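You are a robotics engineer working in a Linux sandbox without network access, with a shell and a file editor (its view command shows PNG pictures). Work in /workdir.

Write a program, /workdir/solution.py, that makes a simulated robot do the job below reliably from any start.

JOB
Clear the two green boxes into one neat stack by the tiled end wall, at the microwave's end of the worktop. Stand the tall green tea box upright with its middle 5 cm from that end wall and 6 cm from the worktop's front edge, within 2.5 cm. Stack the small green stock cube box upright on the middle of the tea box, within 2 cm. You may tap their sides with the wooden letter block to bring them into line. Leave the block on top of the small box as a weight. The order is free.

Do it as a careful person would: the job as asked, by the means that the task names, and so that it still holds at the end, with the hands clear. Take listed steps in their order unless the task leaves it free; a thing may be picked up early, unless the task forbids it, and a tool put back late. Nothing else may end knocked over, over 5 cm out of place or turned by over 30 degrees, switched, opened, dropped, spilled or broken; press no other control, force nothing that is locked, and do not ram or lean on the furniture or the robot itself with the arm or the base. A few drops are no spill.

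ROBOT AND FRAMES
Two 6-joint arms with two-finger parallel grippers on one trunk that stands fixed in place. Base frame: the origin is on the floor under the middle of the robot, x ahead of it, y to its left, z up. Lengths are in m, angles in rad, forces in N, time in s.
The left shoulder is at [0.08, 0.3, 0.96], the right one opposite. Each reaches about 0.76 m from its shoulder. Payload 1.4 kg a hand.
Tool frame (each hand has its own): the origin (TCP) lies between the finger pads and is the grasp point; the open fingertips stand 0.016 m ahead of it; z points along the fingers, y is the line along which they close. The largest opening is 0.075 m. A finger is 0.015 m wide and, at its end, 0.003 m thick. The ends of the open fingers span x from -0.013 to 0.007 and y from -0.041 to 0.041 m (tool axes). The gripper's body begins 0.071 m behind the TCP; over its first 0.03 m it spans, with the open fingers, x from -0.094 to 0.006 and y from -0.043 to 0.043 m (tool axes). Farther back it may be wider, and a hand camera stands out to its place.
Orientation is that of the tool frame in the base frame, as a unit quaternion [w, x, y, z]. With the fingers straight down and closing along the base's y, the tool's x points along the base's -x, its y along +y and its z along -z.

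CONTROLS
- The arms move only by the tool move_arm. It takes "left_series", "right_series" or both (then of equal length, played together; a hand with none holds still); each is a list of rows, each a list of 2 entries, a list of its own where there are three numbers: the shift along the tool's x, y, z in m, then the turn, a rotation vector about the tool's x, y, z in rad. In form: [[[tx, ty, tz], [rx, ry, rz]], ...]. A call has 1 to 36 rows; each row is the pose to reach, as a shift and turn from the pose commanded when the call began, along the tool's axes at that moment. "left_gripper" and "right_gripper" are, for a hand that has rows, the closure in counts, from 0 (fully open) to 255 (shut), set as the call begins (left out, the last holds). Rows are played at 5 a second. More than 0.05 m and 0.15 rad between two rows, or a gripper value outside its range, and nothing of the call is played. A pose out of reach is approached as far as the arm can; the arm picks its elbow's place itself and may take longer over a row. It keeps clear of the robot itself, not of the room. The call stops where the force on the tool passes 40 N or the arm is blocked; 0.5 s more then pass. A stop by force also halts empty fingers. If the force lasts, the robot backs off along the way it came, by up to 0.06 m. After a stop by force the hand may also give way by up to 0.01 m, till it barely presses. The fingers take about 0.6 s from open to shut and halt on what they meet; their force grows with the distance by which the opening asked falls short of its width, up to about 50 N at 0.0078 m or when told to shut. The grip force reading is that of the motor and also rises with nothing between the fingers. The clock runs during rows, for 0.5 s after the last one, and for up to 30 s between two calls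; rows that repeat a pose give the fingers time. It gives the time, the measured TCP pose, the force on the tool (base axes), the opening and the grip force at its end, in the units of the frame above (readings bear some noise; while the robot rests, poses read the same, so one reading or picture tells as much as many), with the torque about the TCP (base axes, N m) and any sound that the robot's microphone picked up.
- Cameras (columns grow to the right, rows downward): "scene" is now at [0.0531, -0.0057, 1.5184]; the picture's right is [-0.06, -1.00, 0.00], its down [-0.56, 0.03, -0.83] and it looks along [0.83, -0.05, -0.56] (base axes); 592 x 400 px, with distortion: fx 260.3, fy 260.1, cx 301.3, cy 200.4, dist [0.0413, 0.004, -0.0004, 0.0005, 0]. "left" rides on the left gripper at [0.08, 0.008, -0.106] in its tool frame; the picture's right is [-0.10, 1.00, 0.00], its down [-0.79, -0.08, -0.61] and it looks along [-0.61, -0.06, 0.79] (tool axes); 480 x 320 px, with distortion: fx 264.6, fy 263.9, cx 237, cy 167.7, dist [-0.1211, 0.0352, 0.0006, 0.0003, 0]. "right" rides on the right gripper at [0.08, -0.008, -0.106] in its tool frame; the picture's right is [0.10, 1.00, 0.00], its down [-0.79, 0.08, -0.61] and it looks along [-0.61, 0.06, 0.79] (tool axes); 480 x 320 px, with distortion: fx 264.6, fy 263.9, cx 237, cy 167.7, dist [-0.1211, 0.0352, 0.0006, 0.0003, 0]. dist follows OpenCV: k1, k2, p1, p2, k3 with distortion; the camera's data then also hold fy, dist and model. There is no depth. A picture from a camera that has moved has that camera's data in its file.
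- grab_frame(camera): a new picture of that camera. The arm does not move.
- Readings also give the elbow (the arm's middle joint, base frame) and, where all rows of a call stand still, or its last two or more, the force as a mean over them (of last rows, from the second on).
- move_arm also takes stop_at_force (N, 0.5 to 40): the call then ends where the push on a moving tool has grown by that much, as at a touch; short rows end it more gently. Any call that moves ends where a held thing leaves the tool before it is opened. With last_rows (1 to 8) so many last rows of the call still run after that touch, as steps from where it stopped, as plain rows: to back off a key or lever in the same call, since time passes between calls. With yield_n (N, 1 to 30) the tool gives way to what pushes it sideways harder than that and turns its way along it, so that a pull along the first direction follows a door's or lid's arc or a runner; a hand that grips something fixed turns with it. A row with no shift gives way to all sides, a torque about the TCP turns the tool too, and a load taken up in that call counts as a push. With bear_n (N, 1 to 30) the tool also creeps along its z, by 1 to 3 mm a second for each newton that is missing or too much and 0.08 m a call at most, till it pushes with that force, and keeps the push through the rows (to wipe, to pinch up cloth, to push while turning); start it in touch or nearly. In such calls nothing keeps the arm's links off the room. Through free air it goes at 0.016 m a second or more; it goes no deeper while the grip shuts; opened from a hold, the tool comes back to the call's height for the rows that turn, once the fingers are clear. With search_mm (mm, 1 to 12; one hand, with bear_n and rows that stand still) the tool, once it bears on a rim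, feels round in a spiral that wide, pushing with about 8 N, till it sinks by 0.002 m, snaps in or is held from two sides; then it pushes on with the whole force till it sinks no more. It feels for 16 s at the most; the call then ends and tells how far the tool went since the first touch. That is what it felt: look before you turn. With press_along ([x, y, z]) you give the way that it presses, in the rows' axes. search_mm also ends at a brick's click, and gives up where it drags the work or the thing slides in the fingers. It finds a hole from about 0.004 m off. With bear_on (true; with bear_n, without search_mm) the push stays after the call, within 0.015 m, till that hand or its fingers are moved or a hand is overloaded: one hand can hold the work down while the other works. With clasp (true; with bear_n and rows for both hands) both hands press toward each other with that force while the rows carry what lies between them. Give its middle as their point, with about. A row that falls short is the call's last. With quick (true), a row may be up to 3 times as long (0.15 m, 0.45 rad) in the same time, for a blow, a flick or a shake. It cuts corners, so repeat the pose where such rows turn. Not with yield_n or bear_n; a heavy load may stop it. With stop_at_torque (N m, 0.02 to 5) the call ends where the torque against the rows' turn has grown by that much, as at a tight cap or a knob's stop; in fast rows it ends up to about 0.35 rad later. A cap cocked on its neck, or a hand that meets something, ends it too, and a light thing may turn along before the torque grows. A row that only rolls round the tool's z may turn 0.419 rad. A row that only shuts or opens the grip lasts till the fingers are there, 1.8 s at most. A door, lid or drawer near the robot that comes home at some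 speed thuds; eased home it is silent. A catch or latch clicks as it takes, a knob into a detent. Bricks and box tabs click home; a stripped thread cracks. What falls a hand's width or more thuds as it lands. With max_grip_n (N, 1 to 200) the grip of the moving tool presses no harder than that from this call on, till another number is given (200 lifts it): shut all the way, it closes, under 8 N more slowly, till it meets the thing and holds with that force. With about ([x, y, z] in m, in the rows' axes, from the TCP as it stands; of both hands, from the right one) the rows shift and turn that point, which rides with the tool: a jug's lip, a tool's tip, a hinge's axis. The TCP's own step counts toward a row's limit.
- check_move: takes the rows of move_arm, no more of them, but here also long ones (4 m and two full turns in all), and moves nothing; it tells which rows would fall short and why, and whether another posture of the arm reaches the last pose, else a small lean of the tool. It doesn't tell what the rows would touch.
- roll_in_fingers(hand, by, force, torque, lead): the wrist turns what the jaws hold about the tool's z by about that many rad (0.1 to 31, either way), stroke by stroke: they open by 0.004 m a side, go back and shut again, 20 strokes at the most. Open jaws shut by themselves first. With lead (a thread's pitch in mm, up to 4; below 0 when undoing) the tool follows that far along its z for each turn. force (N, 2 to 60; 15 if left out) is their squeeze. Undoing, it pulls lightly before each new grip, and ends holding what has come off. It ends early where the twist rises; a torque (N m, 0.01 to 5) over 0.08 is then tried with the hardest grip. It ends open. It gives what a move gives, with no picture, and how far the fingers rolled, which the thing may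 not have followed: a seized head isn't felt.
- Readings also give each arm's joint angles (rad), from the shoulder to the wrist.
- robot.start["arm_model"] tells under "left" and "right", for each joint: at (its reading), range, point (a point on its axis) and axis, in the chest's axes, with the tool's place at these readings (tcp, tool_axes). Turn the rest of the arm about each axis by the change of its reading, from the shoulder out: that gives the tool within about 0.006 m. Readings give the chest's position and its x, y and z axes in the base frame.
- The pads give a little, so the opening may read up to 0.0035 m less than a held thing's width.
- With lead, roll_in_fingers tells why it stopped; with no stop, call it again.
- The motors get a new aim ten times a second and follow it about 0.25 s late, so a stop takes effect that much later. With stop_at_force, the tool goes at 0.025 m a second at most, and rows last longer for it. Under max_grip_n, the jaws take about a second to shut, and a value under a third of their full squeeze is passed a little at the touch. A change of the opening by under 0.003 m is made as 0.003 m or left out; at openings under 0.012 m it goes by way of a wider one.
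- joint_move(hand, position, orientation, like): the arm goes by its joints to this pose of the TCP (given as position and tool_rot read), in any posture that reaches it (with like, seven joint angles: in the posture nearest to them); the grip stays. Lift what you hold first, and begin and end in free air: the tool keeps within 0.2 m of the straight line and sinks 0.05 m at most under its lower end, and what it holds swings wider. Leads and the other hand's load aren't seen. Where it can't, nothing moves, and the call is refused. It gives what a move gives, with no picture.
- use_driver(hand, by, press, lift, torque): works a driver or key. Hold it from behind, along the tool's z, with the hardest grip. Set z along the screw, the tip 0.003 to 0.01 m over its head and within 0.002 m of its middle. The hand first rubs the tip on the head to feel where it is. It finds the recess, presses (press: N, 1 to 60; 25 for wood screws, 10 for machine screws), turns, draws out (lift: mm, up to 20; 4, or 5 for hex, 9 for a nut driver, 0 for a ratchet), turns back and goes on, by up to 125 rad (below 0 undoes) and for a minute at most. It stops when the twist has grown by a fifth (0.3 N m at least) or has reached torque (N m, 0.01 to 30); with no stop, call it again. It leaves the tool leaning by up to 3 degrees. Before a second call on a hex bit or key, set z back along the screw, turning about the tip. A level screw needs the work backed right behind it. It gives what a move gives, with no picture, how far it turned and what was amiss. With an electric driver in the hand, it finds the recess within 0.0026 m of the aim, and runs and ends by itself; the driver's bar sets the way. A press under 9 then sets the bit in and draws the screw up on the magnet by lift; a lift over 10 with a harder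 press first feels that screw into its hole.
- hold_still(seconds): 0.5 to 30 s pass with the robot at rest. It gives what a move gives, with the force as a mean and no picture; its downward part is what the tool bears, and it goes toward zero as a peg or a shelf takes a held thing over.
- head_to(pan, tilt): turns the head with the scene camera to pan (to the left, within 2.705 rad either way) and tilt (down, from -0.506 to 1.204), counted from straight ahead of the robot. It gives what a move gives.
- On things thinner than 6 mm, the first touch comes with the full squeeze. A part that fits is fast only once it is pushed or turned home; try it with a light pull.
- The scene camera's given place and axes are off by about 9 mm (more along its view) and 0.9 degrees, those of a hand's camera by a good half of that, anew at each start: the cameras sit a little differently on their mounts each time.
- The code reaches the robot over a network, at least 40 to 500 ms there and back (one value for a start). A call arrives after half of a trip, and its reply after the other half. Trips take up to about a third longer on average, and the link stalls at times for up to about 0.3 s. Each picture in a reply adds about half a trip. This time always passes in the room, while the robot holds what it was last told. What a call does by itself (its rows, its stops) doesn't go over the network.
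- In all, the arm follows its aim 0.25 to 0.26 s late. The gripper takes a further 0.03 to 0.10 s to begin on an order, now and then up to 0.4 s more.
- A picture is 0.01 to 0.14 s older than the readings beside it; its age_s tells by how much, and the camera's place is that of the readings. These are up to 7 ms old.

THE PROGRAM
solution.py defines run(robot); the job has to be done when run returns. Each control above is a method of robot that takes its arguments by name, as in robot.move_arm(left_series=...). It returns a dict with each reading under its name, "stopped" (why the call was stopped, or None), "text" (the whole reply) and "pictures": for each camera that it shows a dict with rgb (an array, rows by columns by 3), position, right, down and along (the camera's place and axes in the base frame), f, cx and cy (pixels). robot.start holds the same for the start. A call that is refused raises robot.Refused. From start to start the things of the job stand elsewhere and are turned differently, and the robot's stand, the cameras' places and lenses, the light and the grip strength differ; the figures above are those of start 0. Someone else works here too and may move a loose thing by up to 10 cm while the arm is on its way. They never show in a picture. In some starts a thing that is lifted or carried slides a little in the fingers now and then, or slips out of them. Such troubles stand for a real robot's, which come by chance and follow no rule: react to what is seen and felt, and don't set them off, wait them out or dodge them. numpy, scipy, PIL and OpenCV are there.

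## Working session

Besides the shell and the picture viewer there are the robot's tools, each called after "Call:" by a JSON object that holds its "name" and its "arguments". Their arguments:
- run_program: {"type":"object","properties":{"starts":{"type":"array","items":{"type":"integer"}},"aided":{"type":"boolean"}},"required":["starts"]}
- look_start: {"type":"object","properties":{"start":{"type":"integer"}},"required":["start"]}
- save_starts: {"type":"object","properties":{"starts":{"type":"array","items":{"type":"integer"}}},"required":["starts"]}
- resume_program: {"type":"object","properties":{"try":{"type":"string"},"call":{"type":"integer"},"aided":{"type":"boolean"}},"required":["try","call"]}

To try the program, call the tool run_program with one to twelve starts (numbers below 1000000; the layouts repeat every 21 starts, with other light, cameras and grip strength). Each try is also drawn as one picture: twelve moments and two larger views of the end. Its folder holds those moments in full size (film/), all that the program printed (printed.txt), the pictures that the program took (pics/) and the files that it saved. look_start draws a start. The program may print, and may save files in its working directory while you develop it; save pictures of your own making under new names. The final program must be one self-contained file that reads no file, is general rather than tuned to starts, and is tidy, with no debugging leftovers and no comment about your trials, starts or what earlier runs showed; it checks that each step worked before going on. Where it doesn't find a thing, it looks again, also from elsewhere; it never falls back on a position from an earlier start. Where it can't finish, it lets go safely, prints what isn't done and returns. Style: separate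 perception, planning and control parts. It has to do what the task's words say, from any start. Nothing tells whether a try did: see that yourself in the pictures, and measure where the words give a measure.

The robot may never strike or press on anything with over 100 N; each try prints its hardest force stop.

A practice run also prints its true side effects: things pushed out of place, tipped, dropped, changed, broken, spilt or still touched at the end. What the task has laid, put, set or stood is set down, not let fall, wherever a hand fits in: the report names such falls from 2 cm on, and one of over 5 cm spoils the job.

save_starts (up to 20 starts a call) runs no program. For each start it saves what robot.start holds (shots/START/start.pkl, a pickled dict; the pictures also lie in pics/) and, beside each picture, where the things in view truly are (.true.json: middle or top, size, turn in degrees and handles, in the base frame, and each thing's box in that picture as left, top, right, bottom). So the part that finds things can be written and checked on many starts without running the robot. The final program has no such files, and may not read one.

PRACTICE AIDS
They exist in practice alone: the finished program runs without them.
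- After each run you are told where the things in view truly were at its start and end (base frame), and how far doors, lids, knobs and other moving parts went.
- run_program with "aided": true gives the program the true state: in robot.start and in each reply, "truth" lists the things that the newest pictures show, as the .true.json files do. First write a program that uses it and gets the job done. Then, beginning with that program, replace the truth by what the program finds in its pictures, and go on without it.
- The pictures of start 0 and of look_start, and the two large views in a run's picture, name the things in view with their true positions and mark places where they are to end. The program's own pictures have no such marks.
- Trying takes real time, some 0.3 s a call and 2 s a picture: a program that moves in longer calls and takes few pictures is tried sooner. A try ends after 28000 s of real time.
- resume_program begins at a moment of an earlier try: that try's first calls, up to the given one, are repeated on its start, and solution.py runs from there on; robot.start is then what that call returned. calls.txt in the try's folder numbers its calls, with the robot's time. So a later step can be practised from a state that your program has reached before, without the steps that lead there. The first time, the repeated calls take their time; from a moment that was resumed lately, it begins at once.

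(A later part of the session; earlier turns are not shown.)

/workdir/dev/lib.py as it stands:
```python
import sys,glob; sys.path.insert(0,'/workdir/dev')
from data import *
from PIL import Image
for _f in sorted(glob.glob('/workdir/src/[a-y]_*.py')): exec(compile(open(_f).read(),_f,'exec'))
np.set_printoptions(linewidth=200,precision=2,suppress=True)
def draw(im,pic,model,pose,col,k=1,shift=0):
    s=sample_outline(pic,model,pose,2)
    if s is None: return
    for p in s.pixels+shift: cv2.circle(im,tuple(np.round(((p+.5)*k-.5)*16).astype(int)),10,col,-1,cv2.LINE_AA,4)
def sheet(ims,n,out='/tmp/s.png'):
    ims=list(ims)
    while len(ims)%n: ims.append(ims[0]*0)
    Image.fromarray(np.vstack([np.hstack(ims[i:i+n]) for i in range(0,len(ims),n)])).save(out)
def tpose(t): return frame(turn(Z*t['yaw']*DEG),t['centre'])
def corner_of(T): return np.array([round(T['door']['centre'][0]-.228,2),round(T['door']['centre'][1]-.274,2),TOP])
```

```bash
cd /workdir && cat src/a_geometry.py src/c_world.py
```

```text
"""Stacks the tea box, the stock cube box and the letter block in the corner of the worktop."""

import contextlib
import functools
import itertools
import math
from collections import namedtuple

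import cv2
import numpy as np

# =====================================================================================
# What is known beforehand, and small geometry helpers
# =====================================================================================

TOP = 0.91                  # height of the worktop
SLAB = 0.038                # height of its front face
SIZES = {
    "tea": np.array([0.075, 0.065, 0.13]),
    "stock": np.array([0.07, 0.04, 0.06]),
    "block": np.array([0.04, 0.04, 0.04]),
}
HANDS = ("left", "right")
X, Y, Z = np.eye(3)
DEG = np.pi / 180


def turn(rotation_vector):
    return cv2.Rodrigues(np.asarray(rotation_vector, float))[0]


def turn_vector(rotation):
    return cv2.Rodrigues(np.ascontiguousarray(rotation[:3, :3]))[0].ravel()


def frame(rotation=None, position=(0, 0, 0)):
    """A pose as a 4 x 4 matrix."""
    pose = np.eye(4)
    if rotation is not None:
        pose[:3, :3] = rotation
    pose[:3, 3] = position
    return pose


def twist(six):
    """The pose made of a shift and a rotation vector."""
    return frame(turn(six[3:]), six[:3])


def inverse(pose):
    return frame(pose[:3, :3].T, -pose[:3, :3].T @ pose[:3, 3])


def apply(pose, points):
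    return points @ pose[:3, :3].T + pose[:3, 3]


def shifted(pose, shift):
    return frame(pose[:3, :3], pose[:3, 3] + shift)


def turned(pose, rotation_vector):
    """The pose turned about its own origin, by a rotation vector in the outer frame."""
    return frame(turn(rotation_vector) @ pose[:3, :3], pose[:3, 3])


def from_quaternion(quaternion):
    w, vector = quaternion[0], np.array(quaternion[1:], float)
    length = np.linalg.norm(vector)
    return turn(vector * 2 * np.arctan2(length, w) / max(length, 1e-12))


def corners(size):
    return np.array(list(itertools.product((-0.5, 0.5), repeat=3))) * size


def distance_between(first, second):
    return np.linalg.norm(first[:3, 3] - second[:3, 3])


def angle_between(first, second):
    cosine = (np.trace(first[:3, :3].T @ second[:3, :3]) - 1) / 2
    return math.acos(min(1.0, max(-1.0, cosine)))


def wrapped(angle, period=2 * np.pi):
    return (angle + period / 2) % period - period / 2


def ladder(extent, step):
    """Evenly spaced values around zero that cover -extent to extent."""
    count = int(extent / step + 0.5)
    return np.arange(-count, count + 1) * step


def heading(azimuth):
    return np.array([math.cos(azimuth), math.sin(azimuth), 0.0])


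def hand_axes(azimuth, pitch, roll=0.0):
    """Tool axes for fingers that point toward azimuth, raised by pitch from straight down."""
    along = math.sin(pitch) * heading(azimuth) - math.cos(pitch) * Z
    across = heading(azimuth + np.pi / 2)
    under = -math.cos(pitch) * heading(azimuth) - math.sin(pitch) * Z
    return np.column_stack([under, across, along]) @ turn(roll * Z)


def upward_axis(pose):
    """Which of a box's axes is nearest to upright."""
    return int(np.argmax(np.abs(pose[2, :3])))


def half_height(name, pose):
    return np.abs(pose[2, :3]) @ SIZES[name] / 2


def squared(pose, direction):
    """A box's pose, turned as little as makes one of its faces look along that direction."""
    nearness = direction @ pose[:3, :3]
    axis = int(np.argmax(np.abs(nearness)))
    lean = np.cross(pose[:3, axis] * np.sign(nearness[axis]), direction)
    sine = np.linalg.norm(lean)
    return turned(pose, lean * math.asin(min(sine, 1.0)) / max(sine, 1e-9))


def resting(name, pose, support):
    """The pose levelled and set on a support of that height."""
    pose = squared(pose, Z)
    return shifted(pose, Z * (support + half_height(name, pose) - pose[2, 3]))


Posture = namedtuple("Posture", "slack angles points axes")
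UPPER_ARM, FOREARM, WRIST_LINK, ELBOW_SET = 0.264, 0.2523, 0.074, 0.2405
JOINT_RANGES = ((-1.53, 2.05), (0.04, 3.05), (-1.53, 1.53), (-1.53, 1.53), (-2.05, 2.05))


def solve_arm(hand, tool):
    """Where an arm's joints lie for a tool pose, and its slack to the limits of reach (roughly, in m)."""
    base = np.array([0.06, 0.3 if hand == "left" else -0.3, 0.96])
    along = tool[:3, 2]
    wrist = tool[:3, 3] - 0.1664 * along - 0.044 * tool[:3, 0]
    azimuth = math.atan2(wrist[1] - base[1], wrist[0] - base[0])
    out, side = heading(azimuth), heading(azimuth + np.pi / 2)
    yaw, rise = math.asin(max(-1.0, min(1.0, along @ side))), math.atan2(along[2], along @ out)
    link_normal = math.sin(rise) * out - math.cos(rise) * Z
    shoulder = base + 0.02 * out
    bend_point = wrist - WRIST_LINK * (math.cos(rise) * out + math.sin(rise) * Z)
    run, climb = (bend_point - shoulder) @ out, bend_point[2] - shoulder[2]
    span = math.hypot(run, climb)
    bend = math.acos(max(-1.0, min(1.0, (span ** 2 - UPPER_ARM ** 2 - FOREARM ** 2) / (2 * UPPER_ARM * FOREARM))))
    lift = math.atan2(climb, run) + math.atan2(FOREARM * math.sin(bend), UPPER_ARM + FOREARM * math.cos(bend))
    elbow = shoulder + UPPER_ARM * (math.cos(lift) * out + math.sin(lift) * Z)
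    roll = math.atan2(-tool[:3, 1] @ link_normal, tool[:3, 0] @ link_normal)
    angles = (np.pi / 2 - lift, bend + ELBOW_SET, lift - bend - rise - ELBOW_SET, yaw, roll)
    room = min(min(angle - low, high - angle) for angle, (low, high) in zip(angles, JOINT_RANGES))
    return Posture(min(UPPER_ARM + FOREARM - span, 0.12 * room), np.array([azimuth, *angles]),
                   np.array([base, shoulder, elbow, bend_point, wrist, wrist]),
                   np.array([Z, side, side, side, link_normal, along]))


def joint_levers(hand, tool):
    """For each joint, the shift and turn of the tool (in its own axes) that one radian makes."""
    posture = solve_arm(hand, tool)
    return np.hstack([np.cross(posture.axes, tool[:3, 3] - posture.points) @ tool[:3, :3], posture.axes @ tool[:3, :3]])



def within_reach(hand, tool):
    """The pose, drawn in as far as keeps the arm off its limits."""
    joints = solve_arm(hand, tool).points
    span = joints[3] - joints[1]
    tool = shifted(tool, span * min(0.0, (UPPER_ARM + FOREARM - 0.0025) / np.linalg.norm(span) - 1))
    angles = solve_arm(hand, tool).angles[1:]
    allowed = np.clip(angles, *np.transpose(JOINT_RANGES) + [[DEG], [-DEG]])
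    return tool @ twist((allowed - angles) @ joint_levers(hand, tool)[1:])
RESTING_TURNS = {
    "tea": [np.eye(3), turn(X * np.pi / 2), turn(Y * np.pi / 2)],
    "stock": [np.eye(3), turn(X * np.pi), turn(X * np.pi / 2), turn(Y * np.pi / 2)],
    "block": [np.eye(3)],
}
CARRIERS = {"tea": [], "stock": ["tea"], "block": ["tea", "stock"]}


def arm_groups(hand):
    return [hand + " joints", hand + " fixed", hand + " wander"]


class World:
    """What the pictures have shown: the things, the worktop's corner, and how cameras and arms err."""

    FOUND = 0.5
    SUPPORTED, SURE = 0.6, 0.75
    SURPRISING = 30
    WANDER = np.array([0.002] * 3 + [0.5 * DEG] * 3)

    def __init__(self, readings, openings):
        self.estimate = Estimate()
        self.estimate.reset("scene", [0.004, 0.004, 0.008] + [0.55 * DEG] * 3)
        self.forget_corner()
        for hand in HANDS:
            self.estimate.reset(hand + " mount", [0.003, 0.003, 0.007] + [0.5 * DEG] * 3)
            self.estimate.reset(hand + " joints", np.array([0.9, 1.2, 1.2, 2.2, 1.7, 2.0]) * DEG)
            self.estimate.reset(hand + " fixed", [0.002] * 3 + [0.6 * DEG] * 3)
            self.estimate.reset(hand + " wander", self.WANDER)
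        self.mounts, self.calibrated = {}, set()
        self.turns, self.holders = {}, {}
        self.readings = readings
        self.note_arms(readings, openings)

    # ---- the current belief

    def corner(self, state=None):
        return np.append(self.estimate.get("corner", state), TOP)

    def knows(self, name):
        return name in self.turns

    def own_pose(self, name, state=None):
        """A thing's pose in the base frame or, while it is held, in the tool's frame."""
        value = self.estimate.get(name, state)
        return frame(turn(value[3:]) @ self.turns[name], value[:3])

    def pose(self, name, state=None):
        own = self.own_pose(name, state)
        return self.tool(self.holders[name], state) @ own if name in self.holders else own

    def loose_things(self):
        return {name: self.pose(name) for name in self.turns if name not in self.holders}

    def tool(self, hand, state=None):
        """Where a tool truly is."""
        return self.readings[hand] @ self.arm_error(hand, self.levers[hand], state)

    def arm_error(self, hand, levers, state=None):
        """The true tool pose in the frame of the pose that the arm reads."""
        joints, fixed, wander = (self.estimate.get(group, state) for group in arm_groups(hand))
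        return twist(joints @ levers + fixed + wander)

    def reading_for(self, hand, tool):
        """What the arm will read when its tool truly has this pose."""
        reading = tool
        for _ in range(2):
            reading = tool @ inverse(self.arm_error(hand, joint_levers(hand, reading)))
        return reading

    def mount(self, hand, state=None):
        return self.mounts[hand] @ twist(self.estimate.get(hand + " mount", state))

    # ---- changes

    def note_arms(self, readings, openings):
        """Takes in new readings. The farther an arm has gone, the less is known of its small errors."""
        for hand in HANDS:
            before, now = self.readings[hand], readings[hand]
            travel = distance_between(before, now) / 0.2 + angle_between(before, now) / 0.7
            self.estimate.fade(hand + " wander", math.exp(-travel - 0.02), self.WANDER)
        self.readings, self.openings = readings, openings
        self.levers = {hand: joint_levers(hand, readings[hand]) for hand in HANDS}

    def doubt_arm(self, hand):
        self.estimate.loosen(hand + " joints", np.full(6, 0.5 * DEG))

    def note_head_turn(self):
        self.estimate.loosen("scene", [0.001] * 3 + [0.4 * DEG] * 3)

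    def put(self, name, pose, spread):
        self.forget(name)
        self.turns[name] = pose[:3, :3]
        self.estimate.reset(name, spread, np.append(pose[:3, 3], np.zeros(3)))

    def put_resting(self, name, pose, shift_spread, turn_spread):
        self.put(name, pose, [shift_spread, shift_spread, 0.0005, 0.002, 0.002, turn_spread])

    def put_held(self, name, hand):
        """The fingers have shut on a thing, which centres it and squares it to them."""
        pose = inverse(self.tool(hand)) @ self.pose(name)
        self.put(name, shifted(squared(pose, Y), -Y * pose[1, 3]), [0.002, 0.001, 0.002] + [1.5 * DEG] * 3)
        self.holders[name] = hand

    def forget(self, name):
        self.turns.pop(name, None)
        self.holders.pop(name, None)

    def forget_corner(self):
        self.estimate.reset("corner", [0.1, 0.1], [0.5, -0.5])
        self.corner_found = False

    # ---- views

    def view(self, camera, data):
        picture = Picture(data)
        if camera not in HANDS:
            bodies = [body for hand in HANDS for body in arm_bodies(hand, self.tool(hand), self.openings[hand])]
            return View(self, picture, None, ["scene"],
                        lambda state: picture.given_pose @ twist(self.estimate.get("scene", state)), bodies)
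        self.mounts.setdefault(camera, inverse(self.readings[camera]) @ picture.given_pose)
        if camera not in self.calibrated and camera not in self.holders.values() and self.openings[camera] > 0.05:
            self.calibrate_mount(camera, picture, self.openings[camera])
        bodies = [apply(self.tool(camera), body) for body in hand_bodies(self.openings[camera])]
        return View(self, picture, camera, arm_groups(camera) + [camera + " mount"],
                    lambda state: self.tool(camera, state) @ self.mount(camera, state), bodies)

    def calibrate_mount(self, hand, picture, opening):
        """Finds how a hand's camera sits from the outline of its own fingers."""
        matcher = Matcher(picture, finger_lines(opening), picture.cover([], 0))
        poses = [shifted(inverse(self.mount(hand)), Z * depth) for depth in np.arange(-0.021, 0.022, 0.003)]
        match = matcher.search(poses, 22)
        fit = fit_outlines(self.estimate, [Track("fingers", [hand + " mount"], lambda s: inverse(self.mount(hand, s)),
                                                 matcher, poses[match.index], match.shift)])
        if fit.support["fingers"] > 0.72 and fit.surprise < self.SURPRISING:
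            self.estimate.accept(fit)
            self.calibrated.add(hand)


class View:
    """One picture, and the ways to learn about the world from it."""

    def __init__(self, world, picture, hand, groups, camera_of, robot_bodies):
        self.world, self.estimate, self.picture, self.hand = world, world.estimate, picture, hand
        self.groups, self.camera_of, self.seen = groups, camera_of, set()
        self.screens = [apply(self.from_base(), body) for body in robot_bodies]

    def from_base(self, state=None):
        return inverse(self.camera_of(state))

    def subject(self, name):
        """A model, the groups that its pose in the camera depends on, and that pose as a function."""
        world = self.world
        if name in ("edge", "wall"):
            return (FRONT_EDGE if name == "edge" else WALL_FOOT, self.groups + ["corner"],
                    lambda state: self.from_base(state) @ frame(None, world.corner(state)))
        groups = {name, *self.groups, *(arm_groups(world.holders[name]) if name in world.holders else ())}
        return Cuboid(name), sorted(groups), lambda state: self.from_base(state) @ world.pose(name, state)

    def matcher(self, name, model, depth):
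        """A matcher that leaves out the robot and things in front, and expects no outline against the other box."""
        in_front, behind, margin = list(self.screens), [], 3 if self.hand else 2
        if name in SIZES and self.camera_of(None)[2, 3] < TOP:
            in_front.append(apply(self.from_base(), self.world.corner() + FRONT_FACE))
        for other in self.world.turns.keys() - {name}:
            pose = self.from_base() @ self.world.pose(other)
            if pose[2, 3] < depth or {name, other} == {"tea", "stock"}:
                (in_front if pose[2, 3] < depth else behind).append(apply(pose, corners(SIZES[other])))
        return Matcher(self.picture, model, self.picture.cover(in_front, margin), self.picture.cover(behind, margin))

    def would_show(self, name, share):
        """Whether that share of a thing's outline would be in plain view, were it where it is believed to be."""
        model, _, pose_of = self.subject(name)
        pose = pose_of(None)
        samples = sample_outline(self.picture, model, pose, 7)
        if samples is None or pose[2, 3] < 0.05 or not self.picture.holds(self.picture.project(pose[None, :3, 3]))[0]:
            return False
        return self.matcher(name, model, pose[2, 3]).visible_share(samples.pixels) > share

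    def track(self, name, leeway=0.0):
        """Searches near the expected place, and up to leeway (m) beyond what the belief allows."""
        model, groups, pose_of = self.subject(name)
        pose = pose_of(None)
        samples = sample_outline(self.picture, model, pose, 7)
        if samples is None or len(samples.points) < 6:
            return None
        middle = samples.points.mean(axis=0, keepdims=True) if model.hue is None else np.zeros((1, 3))
        centre = apply(pose, middle)[0]
        if centre[2] < 0.05:
            return None
        matcher = self.matcher(name, model, np.inf if model.hue is None else centre[2])
        visible = matcher.visible_share(samples.pixels)
        if visible < 0.25:
            return None
        spread = self.estimate.spread(groups, lambda state: np.append(
            apply(pose_of(state), middle), turn_vector(pose_of(state) @ inverse(pose))))
        sight = centre / np.linalg.norm(centre)
        reach = (3 * spread[:2].max() + leeway) * self.picture.focal[0] / centre[2] + 3
        upright = self.from_base()[:3, 2]
        if model.hue is None:
            poses = [frame(turn(sight * roll)) @ pose for roll in ladder(2.5 * spread[5], DEG)]
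        elif self.hand and self.world.holders.get(name) == self.hand:
            poses, reach = [shifted(pose, sight * depth) for depth in ladder(0.004, 0.004)], 7
            sunk = [shifted(pose, sight * depth - upright * drop)
                    for depth in ladder(0.012, 0.004) for drop in np.arange(0.004, 0.034, 0.003)]
            if matcher.search(sunk, reach).score > matcher.search(poses, reach).score + 0.03:
                poses = sunk
        else:
            poses = [shifted(turned(pose, upright * yaw), sight * depth)
                     for depth in ladder(2.5 * spread[2] + leeway, 0.035 * centre[2])
                     for yaw in ladder(2 * np.linalg.norm(spread[3:] * upright), 9 * DEG)]
        match = matcher.search(poses, reach)
        if match.score < World.FOUND * (0.3 + 0.7 * visible):
            return None
        return Track(name, groups, pose_of, matcher, poses[match.index], match.shift)

    def learn(self, focus=()):
        """Fits all that is where it is expected. Things in focus are sought more widely, and may have
        shifted. Returns the names of what was seen."""
        before = self.estimate.snapshot()
        tracks = []
        for name in ["edge", *focus, *(other for other in self.world.turns if other not in focus), "wall"]:
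            track = None if name in self.seen else self.track(name, 0.012 if name in focus else 0.0)
            if track:
                tracks.append(track)
                if name == "edge" or self.hand and name in focus:
                    fit = fit_outlines(self.estimate, [track])
                    if fit.surprise < World.SURPRISING:
                        self.estimate.accept(fit)
        self.estimate.accept(before)
        loosened = False
        while tracks:
            fit = fit_outlines(self.estimate, tracks)
            worst = min(tracks, key=lambda track: fit.support[track.name])
            needed = World.SURE if loosened and worst.name in focus else World.SUPPORTED
            if fit.surprise < World.SURPRISING and fit.support[worst.name] > needed:
                self.estimate.accept(fit)
                self.seen |= {track.name for track in tracks}
                return self.seen
            doubted = [track.name for track in tracks if track.name in focus]
            if doubted and not loosened and (worst.name in focus or fit.surprise >= World.SURPRISING):
                for name in doubted:
                    self.loosen(name)
                loosened = True
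            else:
                tracks = [track for track in tracks if track is not worst]
        self.estimate.accept(before)
        return self.seen

    def loosen(self, name):
        if name in self.world.holders:
            down = -self.world.tool(self.world.holders[name])[2, :3]
            self.estimate.loosen(name, [0.004, 0, 0.004, 0, 4 * DEG, 0])
            self.estimate.loosen_along(name, np.append(0.012 * down, np.zeros(3)))
        else:
            self.estimate.loosen(name, [0.015, 0.015, 0, 0, 0, 10 * DEG])

    def find_corner(self):
        """Sweeps the front edge and then the foot of the end wall through the picture."""
        for index, (name, way) in enumerate((("edge", X), ("wall", Y))):
            model, groups, pose_of = self.subject(name)
            matcher = self.matcher(name, model, np.inf)
            start, axis = pose_of(None), self.from_base()[:3, :3] @ way
            poses = [shifted(start, axis * step) for step in ladder(0.2, 0.005)]
            match = matcher.search(poses, 1)
            fit = fit_outlines(self.estimate, [Track(name, groups, pose_of, matcher, poses[match.index], match.shift)])
            if match.score < World.FOUND or fit.support[name] < World.SUPPORTED:
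                self.world.forget_corner()
                return
            self.estimate.accept(fit)
        self.seen |= {"edge", "wall"}
        self.world.corner_found = True

    def blobs(self, name, hidden):
        """Middles and radii of the patches that have the thing's telling colour."""
        layers = self.picture.layers
        if name == "block":
            usual = cv2.blur(layers["red"], (41, 41))
            mask = (layers["red"] > np.maximum(usual, 0.2) + 0.13) & (layers["blue"] > -0.4)
        else:
            mask = self.picture.hues["green"] > 0.3
        mask = cv2.morphologyEx((mask & (hidden == 0)).astype(np.uint8), cv2.MORPH_CLOSE, np.ones((5, 5), np.uint8))
        _, _, stats, middles = cv2.connectedComponentsWithStats(mask)
        return [(middle, max(stat[2:4]) / 2) for stat, middle in zip(stats[1:], middles[1:])
                if stat[4] > (5 if name == "block" else 25)]

    def places(self, name):
        """Points on the worktop and on other things, where this one could be standing."""
        ahead, along = np.mgrid[0:0.26:0.01, 0.01:1.1:0.01].reshape(2, -1)
        free = (ahead < 0.2) | (along > 0.44)
        groups = [np.column_stack([ahead, along, 0 * ahead])[free] + self.world.corner()]
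        for other, pose in self.world.loose_things().items():
            if other in CARRIERS[name]:
                groups.append((pose[:3, 3] + Z * half_height(other, pose))[None])
        return groups

    def find(self, name):
        """Searches the whole worktop for a thing whose place is not known."""
        self.world.forget(name)
        model, camera = Cuboid(name), self.from_base()
        matcher = self.matcher(name, model, 0.0)
        period = np.pi / 2 if name == "block" else np.pi
        best = (World.FOUND, None)
        for (middle, radius), places in itertools.product(self.blobs(name, matcher.hidden), self.places(name)):
            seen = apply(camera, places + Z * model.size[2] / 2)
            size = model.size.max() * self.picture.focal[0] / np.maximum(seen[:, 2], 0.05)
            miss = np.linalg.norm(self.picture.project(seen) - middle, axis=1)
            near = np.flatnonzero((miss < 0.6 * size + radius) & (seen[:, 2] > 0.1) & (radius > 0.1 * size))
            depths = np.round(np.log(seen[near, 2]) / (0.08 if self.hand else 10))
            for depth in set(depths):
                index = min(near[depths == depth], key=lambda i: miss[i])
                for tipped, rest in enumerate(RESTING_TURNS[name]):
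                    turns = [turn(Z * yaw) @ rest for yaw in np.arange(0, period, 10 * DEG)]
                    if name == "stock" and tipped > 1:
                        turns += [turn(Z * np.pi) @ rotation for rotation in turns]
                    score, pose = self.scan(name, matcher, turns, places[index], radius + 0.4 * size[index])
                    if np.linalg.norm((places - pose[:3, 3])[:, :2], axis=1).min() < 0.035:
                        best = max(best, (score - 0.03 * bool(tipped), pose), key=lambda entry: entry[0])
        if best[1] is not None:
            self.world.put_resting(name, best[1], 0.01, 6 * DEG)
            if name not in self.learn([name]):
                self.world.forget(name)

    def scan(self, name, matcher, turns, place, reach):
        """The best pose near a place, among these turns, and its score."""
        camera, support = self.from_base(), place[2]
        for reach in (reach, 4):
            poses = [resting(name, frame(rotation, place), support) for rotation in turns]
            match = matcher.search([camera @ pose for pose in poses], reach)
            centre = poses[match.index][:3, 3]
            pixels = self.picture.project(apply(camera, centre + 0.001 * np.array([0 * X, X, Y])))
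            slopes = (pixels[1:] - pixels[0]).T / 0.001
            place = centre + np.append(np.linalg.lstsq(slopes, match.shift, rcond=0.25)[0], 0)
        return match.score, resting(name, frame(turns[match.index], place), support)
```

```bash
cd /workdir && cat src/b_vision.py; cat src/z_record.py; cat dev/t_plan.py; cat dev/sum.sh
```

```text
# =====================================================================================
# Perception: pictures, models of what they show, and matching the two
# =====================================================================================

Segment = namedtuple("Segment", "start end outward cue")
Samples = namedtuple("Samples", "points pixels normals cues segments")
Match = namedtuple("Match", "score index shift")

# An edge cue lists the colour layers that may drop outward across it, and a drop that counts.
EDGE_CUES = {
    "green": (("green", 0.06),),
    "solid": (("solid", 0.06),),
    "label": (("pale", 0.05),),
    "wood": (("warm", 0.04),),
    "tiles": (("broad", 0.06),),
    "dark": (("dark", 0.07),),
    "beige": (("blue", 0.012), ("warm", 0.04)),
    "plain": (("bare", 0.012), ("broad", 0.04), ("light", 0.04)),
}


class Picture:
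    """One camera picture, its lens and the colour layers drawn from it."""

    def __init__(self, data):
        axes = np.array([data["right"], data["down"], data["along"]], float).T
        self.given_pose = frame(turn(turn_vector(axes)), data["position"])
        self.focal = np.array([data["f"], data.get("fy", data["f"])])
        self.centre = np.array([data["cx"], data["cy"]])
        self.distortion = data.get("dist", np.zeros(5))
        self.height, self.width = data["rgb"].shape[:2]
        smooth = cv2.GaussianBlur(data["rgb"].astype(np.float32), (0, 0), 0.8)
        red, green, blue = cv2.split(np.log(smooth + 15))
        greenness = np.clip(green - red - 2 * np.maximum(blue - green - 0.1, 0), -0.2, 0.5)
        self.layers = {
            "green": greenness,
            "solid": cv2.morphologyEx(greenness, cv2.MORPH_CLOSE, np.ones((17, 17), np.uint8)),
            "pale": np.clip(blue - red, -0.6, -0.05),
            "warm": np.clip(red - blue, 0.05, 0.55),
            "broad": cv2.morphologyEx(np.maximum(red - blue, 0.15), cv2.MORPH_OPEN, np.ones((7, 7), np.uint8)),
            "blue": np.minimum(blue - green, -0.05),
            "bare": cv2.morphologyEx(np.minimum(blue - green, -0.05), cv2.MORPH_OPEN, np.ones((9, 9), np.uint8)),
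            "red": red - green,
            "dark": -(red + green + blue) / 3,
            "light": cv2.morphologyEx(red, cv2.MORPH_CLOSE, np.ones((11, 11), np.uint8)),
        }
        self.slopes = {
            name: np.dstack([cv2.Sobel(layer, cv2.CV_32F, 1, 0), cv2.Sobel(layer, cv2.CV_32F, 0, 1)]) / 8
            for name, layer in self.layers.items()
        }
        self.hues = {
            "green": np.clip((self.layers["green"] - 0.27) / 0.12, -1, 1),
            "warm": np.clip((red - blue - 0.12) / 0.1, -1, 1),
        }

    def project(self, points):
        """Pixels of points given in the camera's frame."""
        x, y = (points[:, :2] / np.maximum(points[:, 2:], 1e-3)).T
        k1, k2, p1, p2, k3 = self.distortion
        r2 = np.minimum(x * x + y * y, 3.0)
        gain = 1 + r2 * (k1 + r2 * (k2 + r2 * k3))
        bent = np.column_stack([x * gain + 2 * p1 * x * y + p2 * (r2 + 2 * x * x),
                                y * gain + 2 * p2 * x * y + p1 * (r2 + 2 * y * y)])
        return bent * self.focal + self.centre

    def holds(self, pixels, border=3):
        return ((pixels >= border) & (pixels < (self.width - border, self.height - border))).all(axis=-1)

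    def cover(self, bodies, margin):
        """A mask of the convex bodies, each given by its corners in the camera's frame."""
        mask = np.zeros((self.height, self.width), np.uint8)
        for body in bodies:
            a, b = np.triu_indices(len(body), 1)
            points = (body[a] + np.linspace(0, 1, 5)[:, None, None] * (body[b] - body[a])).reshape(-1, 3)
            points = points[points[:, 2] > 0.02]
            if len(points) > 2:
                pixels = np.clip(self.project(points), -2000, 2000).round().astype(np.int32)
                cv2.fillConvexPoly(mask, cv2.convexHull(pixels), 1)
        return cv2.dilate(mask, np.ones((2 * margin + 1, 2 * margin + 1), np.uint8))


def read_at(image, pixels):
    """An image's values at an array of pixels, of any shape."""
    spots = pixels.reshape(1, -1, 2).astype(np.float32)
    values = cv2.remap(image, spots, None, cv2.INTER_LINEAR, borderMode=cv2.BORDER_REPLICATE)
    return values.reshape(pixels.shape[:-1] + image.shape[2:])


class Lines:
    """A model that is nothing but fixed line segments."""

    hue = None

    def __init__(self, segments, slack):
        self.fixed, self.slack = segments, slack

    def segments(self, eye):
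        return self.fixed


class Cuboid:
    """A box or block: its outline, and the hue to expect on and around it."""

    def __init__(self, name):
        self.size = SIZES[name]
        self.printed = name != "block"
        self.slack = 0.0004 if self.printed else 0.0007
        self.hue = "green" if self.printed else "warm"
        self.cues = ("green", "solid") if self.printed else ("beige", "plain")      # from afar, from near by

    def facing(self, eye):
        return [(axis, side) for axis in range(3) for side in (-1, 1) if side * eye[axis] > self.size[axis] / 2]

    def segments(self, eye):
        seen, axes, found = self.facing(eye), np.eye(3), []
        usual = self.cues[int(np.linalg.norm(eye) < 0.2)]
        for (axis, side), other, way in itertools.product(seen, range(3), (-1, 1)):
            if other != axis and (other, way) not in seen:
                middle = (side * axes[axis] + way * axes[other]) * self.size / 2
                half = axes[3 - axis - other] * self.size * 0.42
                cue = "label" if self.printed and (axis, other, way) == (1, 2, -1) else usual
                found.append(Segment(middle - half, middle + half, way * axes[other], cue))
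        return found

    def spots(self, eye):
        """Points on the faces in view, with the hue expected there: +1 has it, -1 lacks it."""
        points, signs = [], []
        for axis, side in self.facing(eye):
            normal = side * np.eye(3)[axis]
            sight = eye - normal * self.size / 2
            slant = normal @ sight / np.linalg.norm(sight)
            if slant < 0.2:
                continue
            layout = FACE_PRINTS[axis if self.printed else 2]
            for across, up, sign in layout[::1 if slant > 0.45 else 2]:
                points.append(np.insert([across, up], axis, side / 2) * self.size)
                signs.append(sign)
        return np.array(points).reshape(-1, 3), np.array(signs)


# Spots on a box's narrow side, wide side and lid: across, up (shares of the face), green or not.
FACE_PRINTS = (
    [(a, u, 1) for u in (0.05, 0.2) for a in (-0.35, 0, 0.35)] + [(a, -0.28, -1) for a in (-0.2, 0, 0.2)],
    [(a, u, 1) for u in (0.4, -0.15) for a in (-0.42, 0.42)]
    + [(a, u, -1) for u in (-0.44, -0.3) for a in (-0.24, 0.24)] + [(0, -0.44, -1)],
    [(a, u, 1) for u in (-0.28, 0.28) for a in (-0.28, 0.28)] + [(0, 0, 1)],
)


def sample_outline(picture, model, pose, spacing):
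    """Points along a model's outline as the camera would see them with the model at this pose."""
    share = np.linspace(0, 1, 64)[:, None]
    parts = []
    for index, segment in enumerate(model.segments(inverse(pose)[:3, 3])):
        points = segment.start + share * (segment.end - segment.start)
        seen = apply(pose, points)
        pixels = picture.project(seen)
        inside = np.flatnonzero(picture.holds(pixels) & (seen[:, 2] > 0.03))
        if len(inside) < 2:
            continue
        along = np.gradient(pixels, axis=0)[inside]
        run = np.cumsum(np.linalg.norm(along, axis=1))
        count = int(np.clip(run[-1] / spacing + 0.5, 1, 24))
        pick = np.searchsorted(run, (np.arange(count) + 0.5) / count * run[-1])
        along, pick = along[pick], inside[pick]
        normals = along[:, ::-1] * (1, -1) / (np.linalg.norm(along, axis=1, keepdims=True) + 1e-9)
        out = picture.project(seen[pick] + 0.001 * pose[:3, :3] @ segment.outward) - pixels[pick]
        normals *= np.where((normals * out).sum(axis=1, keepdims=True) < 0, -1, 1)
        parts.append((points[pick], pixels[pick], normals, np.full(count, segment.cue, "U5"), np.full(count, index)))
    return Samples(*map(np.concatenate, zip(*parts))) if parts else None


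class Matcher:
    """Finds a model in one picture. Nothing of it shows on the covered pixels, and no outline on the hidden ones."""

    PAD = 64
    HIDDEN_SCORE = 0.3

    def __init__(self, picture, model, covered, backdrop=0):
        self.picture, self.model, self.covered, self.hidden = picture, model, covered, covered | backdrop
        self.maps = {}

    def padded(self, image, mask, neutral):
        return np.pad(np.where(mask, np.float32(neutral), image), self.PAD, constant_values=neutral)

    def visible_share(self, pixels):
        return (read_at(self.hidden, pixels) == 0).mean()

    def edge_map(self, cue, direction):
        if (cue, direction) not in self.maps:
            normal = np.array([np.cos(direction * np.pi / 8), np.sin(direction * np.pi / 8)], np.float32)
            strength = np.max([-(self.picture.slopes[layer] @ normal) / drop for layer, drop in EDGE_CUES[cue]], axis=0)
            strength = cv2.GaussianBlur(np.maximum(strength, 0), (0, 0), 0.7)
            self.maps[cue, direction] = self.padded(strength ** 2 / (strength ** 2 + 0.4), self.hidden,
                                                    self.HIDDEN_SCORE)
        return self.maps[cue, direction]

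    def hue_map(self):
        if "hue" not in self.maps:
            self.maps["hue"] = self.padded(self.picture.hues[self.model.hue], self.covered, 0)
        return self.maps["hue"]

    def spacing(self, pose):
        if self.model.hue is None:
            return 7
        return max(2.5, self.model.size.sum() / 18 * self.picture.focal[0] / max(pose[2, 3], 0.05))

    def scores(self, pose, reach):
        """How well the model fits, for each shift in the picture of up to reach pixels."""
        def around(image, pixel):
            column, row = np.round(pixel).astype(int) + self.PAD
            return image[row - reach:row + reach + 1, column - reach:column + reach + 1]

        samples = sample_outline(self.picture, self.model, pose, self.spacing(pose))
        if samples is None:
            return None
        directions = np.round(np.arctan2(*samples.normals.T[::-1]) / (np.pi / 8)).astype(int) % 16
        total = sum(around(self.edge_map(cue, direction), pixel)
                    for cue, direction, pixel in zip(samples.cues, directions, samples.pixels))
        total = (total + 2 * self.HIDDEN_SCORE) / (len(directions) + 2)
        if self.model.hue is not None:
            points, signs = self.model.spots(inverse(pose)[:3, 3])
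            pixels = self.picture.project(apply(pose, points))
            inside = self.picture.holds(pixels)
            agreement = sum(sign * around(self.hue_map(), pixel) for sign, pixel in zip(signs[inside], pixels[inside]))
            total = total + 0.4 * (agreement / max(len(signs), 1) - 0.7)
        return total

    def search(self, poses, reach):
        """The best of these poses and its best shift in the picture."""
        reach = int(min(reach, self.PAD))
        steps = np.arange(-reach, reach + 1) / reach
        penalty = 0.04 * (steps[:, None] ** 2 + steps ** 2)
        best = Match(-1, 0, np.zeros(2))
        for index, pose in enumerate(poses):
            scores = self.scores(pose, reach)
            if scores is not None:
                row, column = np.unravel_index(np.argmax(scores - penalty), scores.shape)
                score = scores[row, column] - penalty[row, column]
                if score > best.score:
                    best = Match(score, index, np.array([column, row]) - reach)
        return best

    def edges(self, pose, shift=0, reach=2.5):
        """The picture's edges next to the model's outline: the samples moved onto them, their noise,
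        and the share of the unhidden outline that has such an edge."""
        samples = sample_outline(self.picture, self.model, pose, 0.6 * self.spacing(pose))
        if samples is None:
            return None, None, 0
        offsets = np.arange(-reach - 0.5, reach + 0.6, 0.25)
        lanes = (samples.pixels + shift)[:, None] + offsets[:, None] * samples.normals[:, None]
        strength = np.zeros(lanes.shape[:2])
        for cue in set(samples.cues):
            for layer, drop in EDGE_CUES[cue]:
                fall = -(read_at(self.picture.slopes[layer], lanes) * samples.normals[:, None]).sum(axis=2) / drop
                strength = np.maximum(strength, fall * (samples.cues == cue)[:, None])
        strength = cv2.GaussianBlur(strength, (7, 1), 1.5)
        peak, rows = strength.argmax(axis=1), np.arange(len(lanes))
        free = self.picture.holds(lanes[rows, peak]) & (read_at(self.hidden, samples.pixels + shift) == 0)
        good = free & (strength[rows, peak] > 0.6) & (peak > 0) & (peak < len(offsets) - 1)
        if good.sum() < 5:
            return None, None, 0
        found = Samples(*(part[good] for part in samples._replace(pixels=lanes[rows, peak])))
        blur = np.hypot(0.4, self.model.slack * self.picture.focal[0] / apply(pose, found.points)[:, 2])
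        sharing = np.bincount(found.segments)[found.segments]
        return found, blur * np.sqrt(np.maximum(sharing / 2, 1)), good.sum() / free.sum()


class Estimate:
    """A Gaussian belief over named groups of numbers."""

    def __init__(self):
        self.mean, self.covariance, self.slots = np.zeros(0), np.zeros((0, 0)), {}

    def reset(self, name, spread, value=0.0):
        """Starts a group anew, independent of all else."""
        if name not in self.slots:
            self.slots[name] = np.arange(len(self.mean), len(self.mean) + len(spread))
            self.mean = np.pad(self.mean, (0, len(spread)))
            self.covariance = np.pad(self.covariance, (0, len(spread)))
        slot = self.slots[name]
        self.mean[slot] = value
        self.covariance[slot, :] = self.covariance[:, slot] = 0
        self.loosen(name, spread)

    def loosen(self, name, spread):
        self.covariance[self.slots[name], self.slots[name]] += np.square(spread)

    def loosen_along(self, name, step):
        self.covariance[np.ix_(self.slots[name], self.slots[name])] += np.outer(step, step)

    def fade(self, name, keep, spread):
        """Lets a group drift back toward zero and its usual spread."""
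        scale = np.ones(len(self.mean))
        scale[self.slots[name]] = keep
        self.mean, self.covariance = self.mean * scale, self.covariance * np.outer(scale, scale)
        self.loosen(name, spread * math.sqrt(1 - keep ** 2))

    def snapshot(self):
        return Fit(self.mean.copy(), self.covariance.copy(), 0.0, {})

    def accept(self, fit):
        self.mean, self.covariance = fit.state.copy(), (fit.covariance + fit.covariance.T) / 2

    def get(self, name, state=None):
        return (self.mean if state is None else state)[self.slots[name]]

    def slopes(self, names, function, state):
        """A function's value and its derivatives by the numbers of the named groups."""
        value = function(state)
        slopes = np.zeros((len(value), len(state)))
        for index in np.concatenate([self.slots[name] for name in names]):
            nudged = state.copy()
            nudged[index] += 1e-5
            slopes[:, index] = (function(nudged) - value) / 1e-5
        return value, slopes

    def spread(self, names, function):
        slopes = self.slopes(names, function, self.mean)[1]
        return np.sqrt(np.diag(slopes @ self.covariance @ slopes.T))

    def solve(self, names, errors, noise, state, outlier):
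        """One Gauss-Newton step from state toward zero errors: the new state, its covariance,
        and how surprising it is."""
        value, slopes = self.slopes(names, errors, state)
        noise = noise * np.sqrt(1 + (value / outlier) ** 2)
        coupling = slopes @ self.covariance
        weights = np.linalg.inv(coupling @ slopes.T + np.diag(noise ** 2))
        pull = weights @ (slopes @ (state - self.mean) - value)
        surprise = pull @ coupling @ slopes.T @ pull
        return self.mean + coupling.T @ pull, self.covariance - coupling.T @ weights @ coupling, surprise


Track = namedtuple("Track", "name groups pose_of matcher pose shift")
Fit = namedtuple("Fit", "state covariance surprise support")


def fit_outlines(estimate, tracks):
    """Refines the matches of one picture together. A track's pose_of(state) is its model's pose in the
    camera and depends on its groups; its pose and shift tell where the search found it."""
    state, groups, surprises = estimate.mean, sorted({group for track in tracks for group in track.groups}), []
    for reach, outliers in ((3.5, (1e3, 4.0, 2.0)), (2.5, (1.5, 1.0)), (2.0, (1.0,))):
        edges = [track.matcher.edges(track.pose, track.shift, reach) for track in tracks]
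        seen = [(track, found, noise) for track, (found, noise, _) in zip(tracks, edges) if found]
        support = {track.name: edge[2] for track, edge in zip(tracks, edges)}
        if not seen:
            return Fit(estimate.mean, estimate.covariance, np.inf, support)

        def errors(trial):
            return np.concatenate([
                ((track.matcher.picture.project(apply(track.pose_of(trial), found.points)) - found.pixels)
                 * found.normals).sum(axis=1) for track, found, _ in seen])

        noises = np.concatenate([noise for _, _, noise in seen])
        for outlier in outliers:
            state, covariance, surprise = estimate.solve(groups, errors, noises, state, outlier)
            surprises.append(surprise)
        tracks = [track._replace(pose=track.pose_of(state), shift=0) for track in tracks]
    return Fit(state, covariance, max(surprises[1], surprises[-1]), support)


# One finger, in the tool's axes, with y counted outward from its pad.
FINGER_OUTER_EDGE = np.array([[0.007, 0.003, 0.015], [0.007, 0.0072, -0.012], [0.007, 0.0225, -0.05]])
FINGER_INNER_EDGE = np.array([[0.005, 0, 0.016], [-0.004, 0, 0.016], [-0.027, 0, -0.0137]])
FINGER_BODY = np.array([[0.007, 0, 0.016], [0.007, 0.003, 0.016], [-0.005, 0, 0.016], [-0.005, 0.003, 0.016],
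                        [0.007, 0.026, -0.058], [0.007, 0, -0.058], [-0.06, 0, -0.058], [-0.085, 0.026, -0.07]])
HAND_BASE = corners(np.array([0.1, 0.1, 0.04])) + (-0.042, 0, -0.078)
WRIST_BODY = corners(np.array([0.06, 0.06, 0.09])) + (-0.044, 0, -0.14)
CAMERA_STICK = corners(np.array([0.11, 0.022, 0.022])) + (0.048, 0, -0.118)


def on_finger(points, side, opening):
    return (points + Y * opening / 2) * (1, side, 1)


def finger_lines(opening):
    segments = []
    for side in (-1, 1):
        for edge, outward in ((FINGER_OUTER_EDGE, side * Y), (FINGER_INNER_EDGE, -side * Y)):
            points = on_finger(edge, side, opening)
            segments += [Segment(a, b, outward, "dark") for a, b in zip(points, points[1:])]
        tip = on_finger(np.array([[0.007, 0.0008, 0.016], [0.007, 0.0022, 0.016]]), side, opening)
        segments.append(Segment(tip[0], tip[1], X + Z, "dark"))
    return Lines(segments, 0.0003)


def hand_bodies(opening):
    return [on_finger(FINGER_BODY, side, opening) for side in (-1, 1)] + [HAND_BASE]


def arm_bodies(hand, tool, opening):
    """A hand and its arm as convex bodies in the base frame."""
    joints = solve_arm(hand, tool).points
    links = [np.vstack([start + corners(0.06), end + corners(0.06)]) for start, end in zip(joints[1:4], joints[2:5])]
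    return [apply(tool, body) for body in hand_bodies(opening) + [WRIST_BODY, CAMERA_STICK]] + links


# In a frame at the corner where the worktop's front edge meets the end wall.
FRONT_EDGE = Lines([Segment(np.array([0, a, -SLAB]), np.array([0, a + 0.24, -SLAB]), -Z, "wood")
                    for a in (0.01, 0.25, 0.49)], 0.0007)
FRONT_FACE = np.array([[0, along, height] for along in (0, 1.1) for height in (0, -0.1)])
WALL_FOOT = Lines([Segment(np.array([0.015, -0.004, 0]), np.array([0.19, -0.004, 0]), -Y, "tiles")], 0.001)




# ---------------------------------------------------------------- practice only
import copy, pickle, time, traceback
_KEY = {'box of peppermint tea': 'tea', 'box of stock cubes': 'stock', 'letter block a': 'block', 'door': 'door'}
class _Rec:
    def __init__(s, robot):
        s.r = robot; s.start = robot.start; s.Refused = robot.Refused; s.T = {}; s.t = 0; s.n = 0; s.fresh = set()
        s.f = open('trace.txt', 'w'); s.looks = []; s.calls = [(0, {}, {a: b for a, b in robot.start.items() if a not in ('pictures', 'truth')})]; s.note(robot.start); s.last = robot.start
    def say(s, *a): print('%3d %5.1f' % (s.n, s.t), *a, file=s.f, flush=True)
    def note(s, r):
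        s.t = r.get('time_s', s.t); s.fresh = set()
        for t in r.get('truth') or []:
            if t['name'] in _KEY: s.T[_KEY[t['name']]] = t; s.fresh.add(_KEY[t['name']])
    def __getattr__(s, name):
        f = getattr(s.r, name)
        def call(**k):
            r = f(**k); s.n += 1; s.note(r)
            if name == 'move_arm': s.last = r; s.calls.append((s.n, k, {a: b for a, b in r.items() if a not in ('pictures', 'truth')}))
            return r
        return call
def _fmt(v, k=1e3): return '[' + ' '.join('%.0f' % (x * k) for x in v) + ']'
def _errs(w, rec):
    T = rec.T; out = ''
    if 'door' not in T: return ''
    c = np.array([round(T['door']['centre'][0] - .228, 2), round(T['door']['centre'][1] - .274, 2), TOP])
    out = 'cor' + _fmt((w.corner() - c)[:2])
    for n in SIZES:
        if w.knows(n) and n in rec.fresh:
            p = w.pose(n)
            out += ' %s%s%s %.0f' % (n[:2], '*' if n in w.holders else '', _fmt(p[:3, 3] - T[n]['centre']), wrapped(math.atan2(p[1, 0], p[0, 0]) / DEG - T[n]['yaw'], 90 if n == 'block' else 180))
    return out
def _state(w):
    d = copy.deepcopy({k: v for k, v in w.__dict__.items() if k != 'estimate'}); d['estimate'] = copy.deepcopy(w.estimate.__dict__); return d
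_run = run
def run(robot):
    rec = _Rec(robot); depth = [0]; cur = {}
    def wrap(cls, name, before=None, after=None):
        f = getattr(cls, name)
        def g(self, *a, **k):
            if before: before(self, *a, **k)
            r = f(self, *a, **k)
            if after: after(self, r, *a, **k)
            return r
        setattr(cls, name, g)
    def on_view(w, camera, data):
        cur['cam'] = camera
        rec.looks.append(dict(n=rec.n, cam=camera, data=data, state=_state(w), T=copy.deepcopy(rec.T), fresh=set(rec.fresh), acts=[]))
    wrap(World, 'view', on_view)
    def learned(v, r, focus=()):
        rec.looks[-1]['acts'].append(('learn', list(focus), r))
        rec.say('  look#%d' % (len(rec.looks) - 1), cur['cam'], list(focus), '->', ','.join(sorted(r)), '|', _errs(v.world, rec))
    wrap(View, 'learn', None, learned)
    wrap(View, 'find', lambda v, name: rec.say('  find', name))
    def followed(a, r, hand, tools, pace):
        t = a.world.tool(hand); e = tools[-1]; L = rec.last; held = [n for n, h in a.world.holders.items() if h == hand and n in rec.fresh]
        rec.say('    move', hand[0], _fmt(e[:3, 3]), 'err', _fmt(t[:3, 3] - e[:3, 3]), _fmt(turn_vector(t @ inverse(e)), 1 / DEG), 'lead', _fmt(a.aims[hand][:3, 3] - a.world.readings[hand][:3, 3]), 'F', _fmt(L[hand + '_ft_force'], 1),
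                *['%s %s y%.0f t%.0f' % (n, _fmt(rec.T[n]['centre']), rec.T[n]['yaw'], rec.T[n]['tilt']) for n in held])
    wrap(Arms, 'follow', None, followed)
    wrap(Arms, 'set_opening', None, lambda a, r, hand, o, **k: rec.say('    grip', hand[0], '%.0f ->%.1f' % (o * 1e3, a.world.openings[hand] * 1e3), rec.last[hand + '_grasp_force']))
    def truth(): return ' '.join('%s%s y%.0f t%.0f' % (n[:2], _fmt(rec.T[n]['centre']), rec.T[n]['yaw'], rec.T[n]['tilt']) for n in SIZES if n in rec.T)
    def planned(w, plan):
        P = w.world.pose(plan.name)
        if isinstance(plan, Push): rec.say('PUSH', plan.name, plan.hand, 'to', _fmt(plan.outcome[:2, 3]), 'yaw %.0f' % (math.atan2(plan.outcome[1, 0], plan.outcome[0, 0]) / DEG), '|', truth())
        else: rec.say('TRANSFER', plan.name, plan.hand, 'az%.0f p%.0f' % (azimuth_of(P @ plan.grip) / DEG, pitch_of(P @ plan.grip) / DEG), 'to', _fmt(plan.route[-1][:3, 3]), 'm%.0f' % (plan.merit * 1e3), '|', truth())
    wrap(Worker, 'transfer', planned); wrap(Worker, 'push', planned)
    for name in ('set_down', 'line_up', 'abandon', 'withdraw', 'survey'):
        wrap(Worker, name, lambda w, *a, name=name: rec.say(' ' + name))
    init = Setback.__init__
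    def sb(self, *a): init(self, *a); rec.say('SETBACK', *a, '|', truth())
    Setback.__init__ = sb
    t0 = time.process_time()
    try: _run(rec)
    except Exception: traceback.print_exc(file=rec.f); print(traceback.format_exc()[-600:])
    finally:
        rec.say('END', truth(), 'cpu %.0f' % (time.process_time() - t0)); pickle.dump(rec.looks, open('looks.pkl', 'wb')); pickle.dump(rec.calls, open('calls.pkl', 'wb'))
from lib import *
import time
def simulate(corner,things,verbose=True):
    out=[]; t0=time.time()
    for k in range(14):
        room=Room(corner,dict(things)); todo=unfinished(room)
        if not todo: return True,out,time.time()-t0
        p=next_step(room,todo[0])
        if p is None: return False,out+['STUCK '+todo[0]],time.time()-t0
        P=things[p.name]
        if isinstance(p,Push):
            a=P@p.path[2]; things[p.name]=p.outcome; z=a[:3,2]
            out.append('PUSH %s az%.0f p%.0f yz%.1f turn%.0f d%s m%.0f'%(p.hand[0],math.atan2(z[1],z[0])/DEG,math.acos(-z[2])/DEG,a[2,1],turn_vector(p.outcome@inverse(P))[2]/DEG,((p.outcome-P)[:2,3]*100).round(),p.merit*1e3))
        else:
            t=P@p.grip; things[p.name]=resting(p.name,p.route[-1],p.route[-1][2,3]-half_height(p.name,p.route[-1]))
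            out.append('%s %s az%.0f p%.0f>%s r%d m%.0f'%(p.name[:2],p.hand[0],azimuth_of(t)/DEG,pitch_of(t)/DEG,((p.route[-1][:2,3]-corner[:2])*100).round().astype(int),len(p.route),p.merit*1e3)+(' a%.0f'%((p.route[-3]-p.route[-1])[0,3]*1e3) if p.is_final and p.name!='tea' else ''))
    return False,out+['LOOP'],time.time()-t0
def layouts():
    L={}
    for i,s,T in shots(): L.setdefault(i%21,{}).update(T)
    return L
if __name__=='__main__':
    for i,T in layouts().items():
        th={n:tpose(T[n]) for n in SIZES if n in T}
        if 'stock' not in th: th['stock']=frame(None,corner_of(T)+[.06,.15,.03])
        ok,out,t=simulate(corner_of(T),th); print(i,ok,'%.0fs'%t,' | '.join(o for o in out if '>[16' not in o),flush=True)
#!/bin/bash
# events of the runs with that prefix
for d in /workdir/runs/$1_*; do echo "== $(basename $d)"; grep -h "${2:-SETBACK\|END\|PUSH\|Error}" $d/trace.txt | sed 's/; the commanded pose is now the measured one//' | cut -c1-200; done
```

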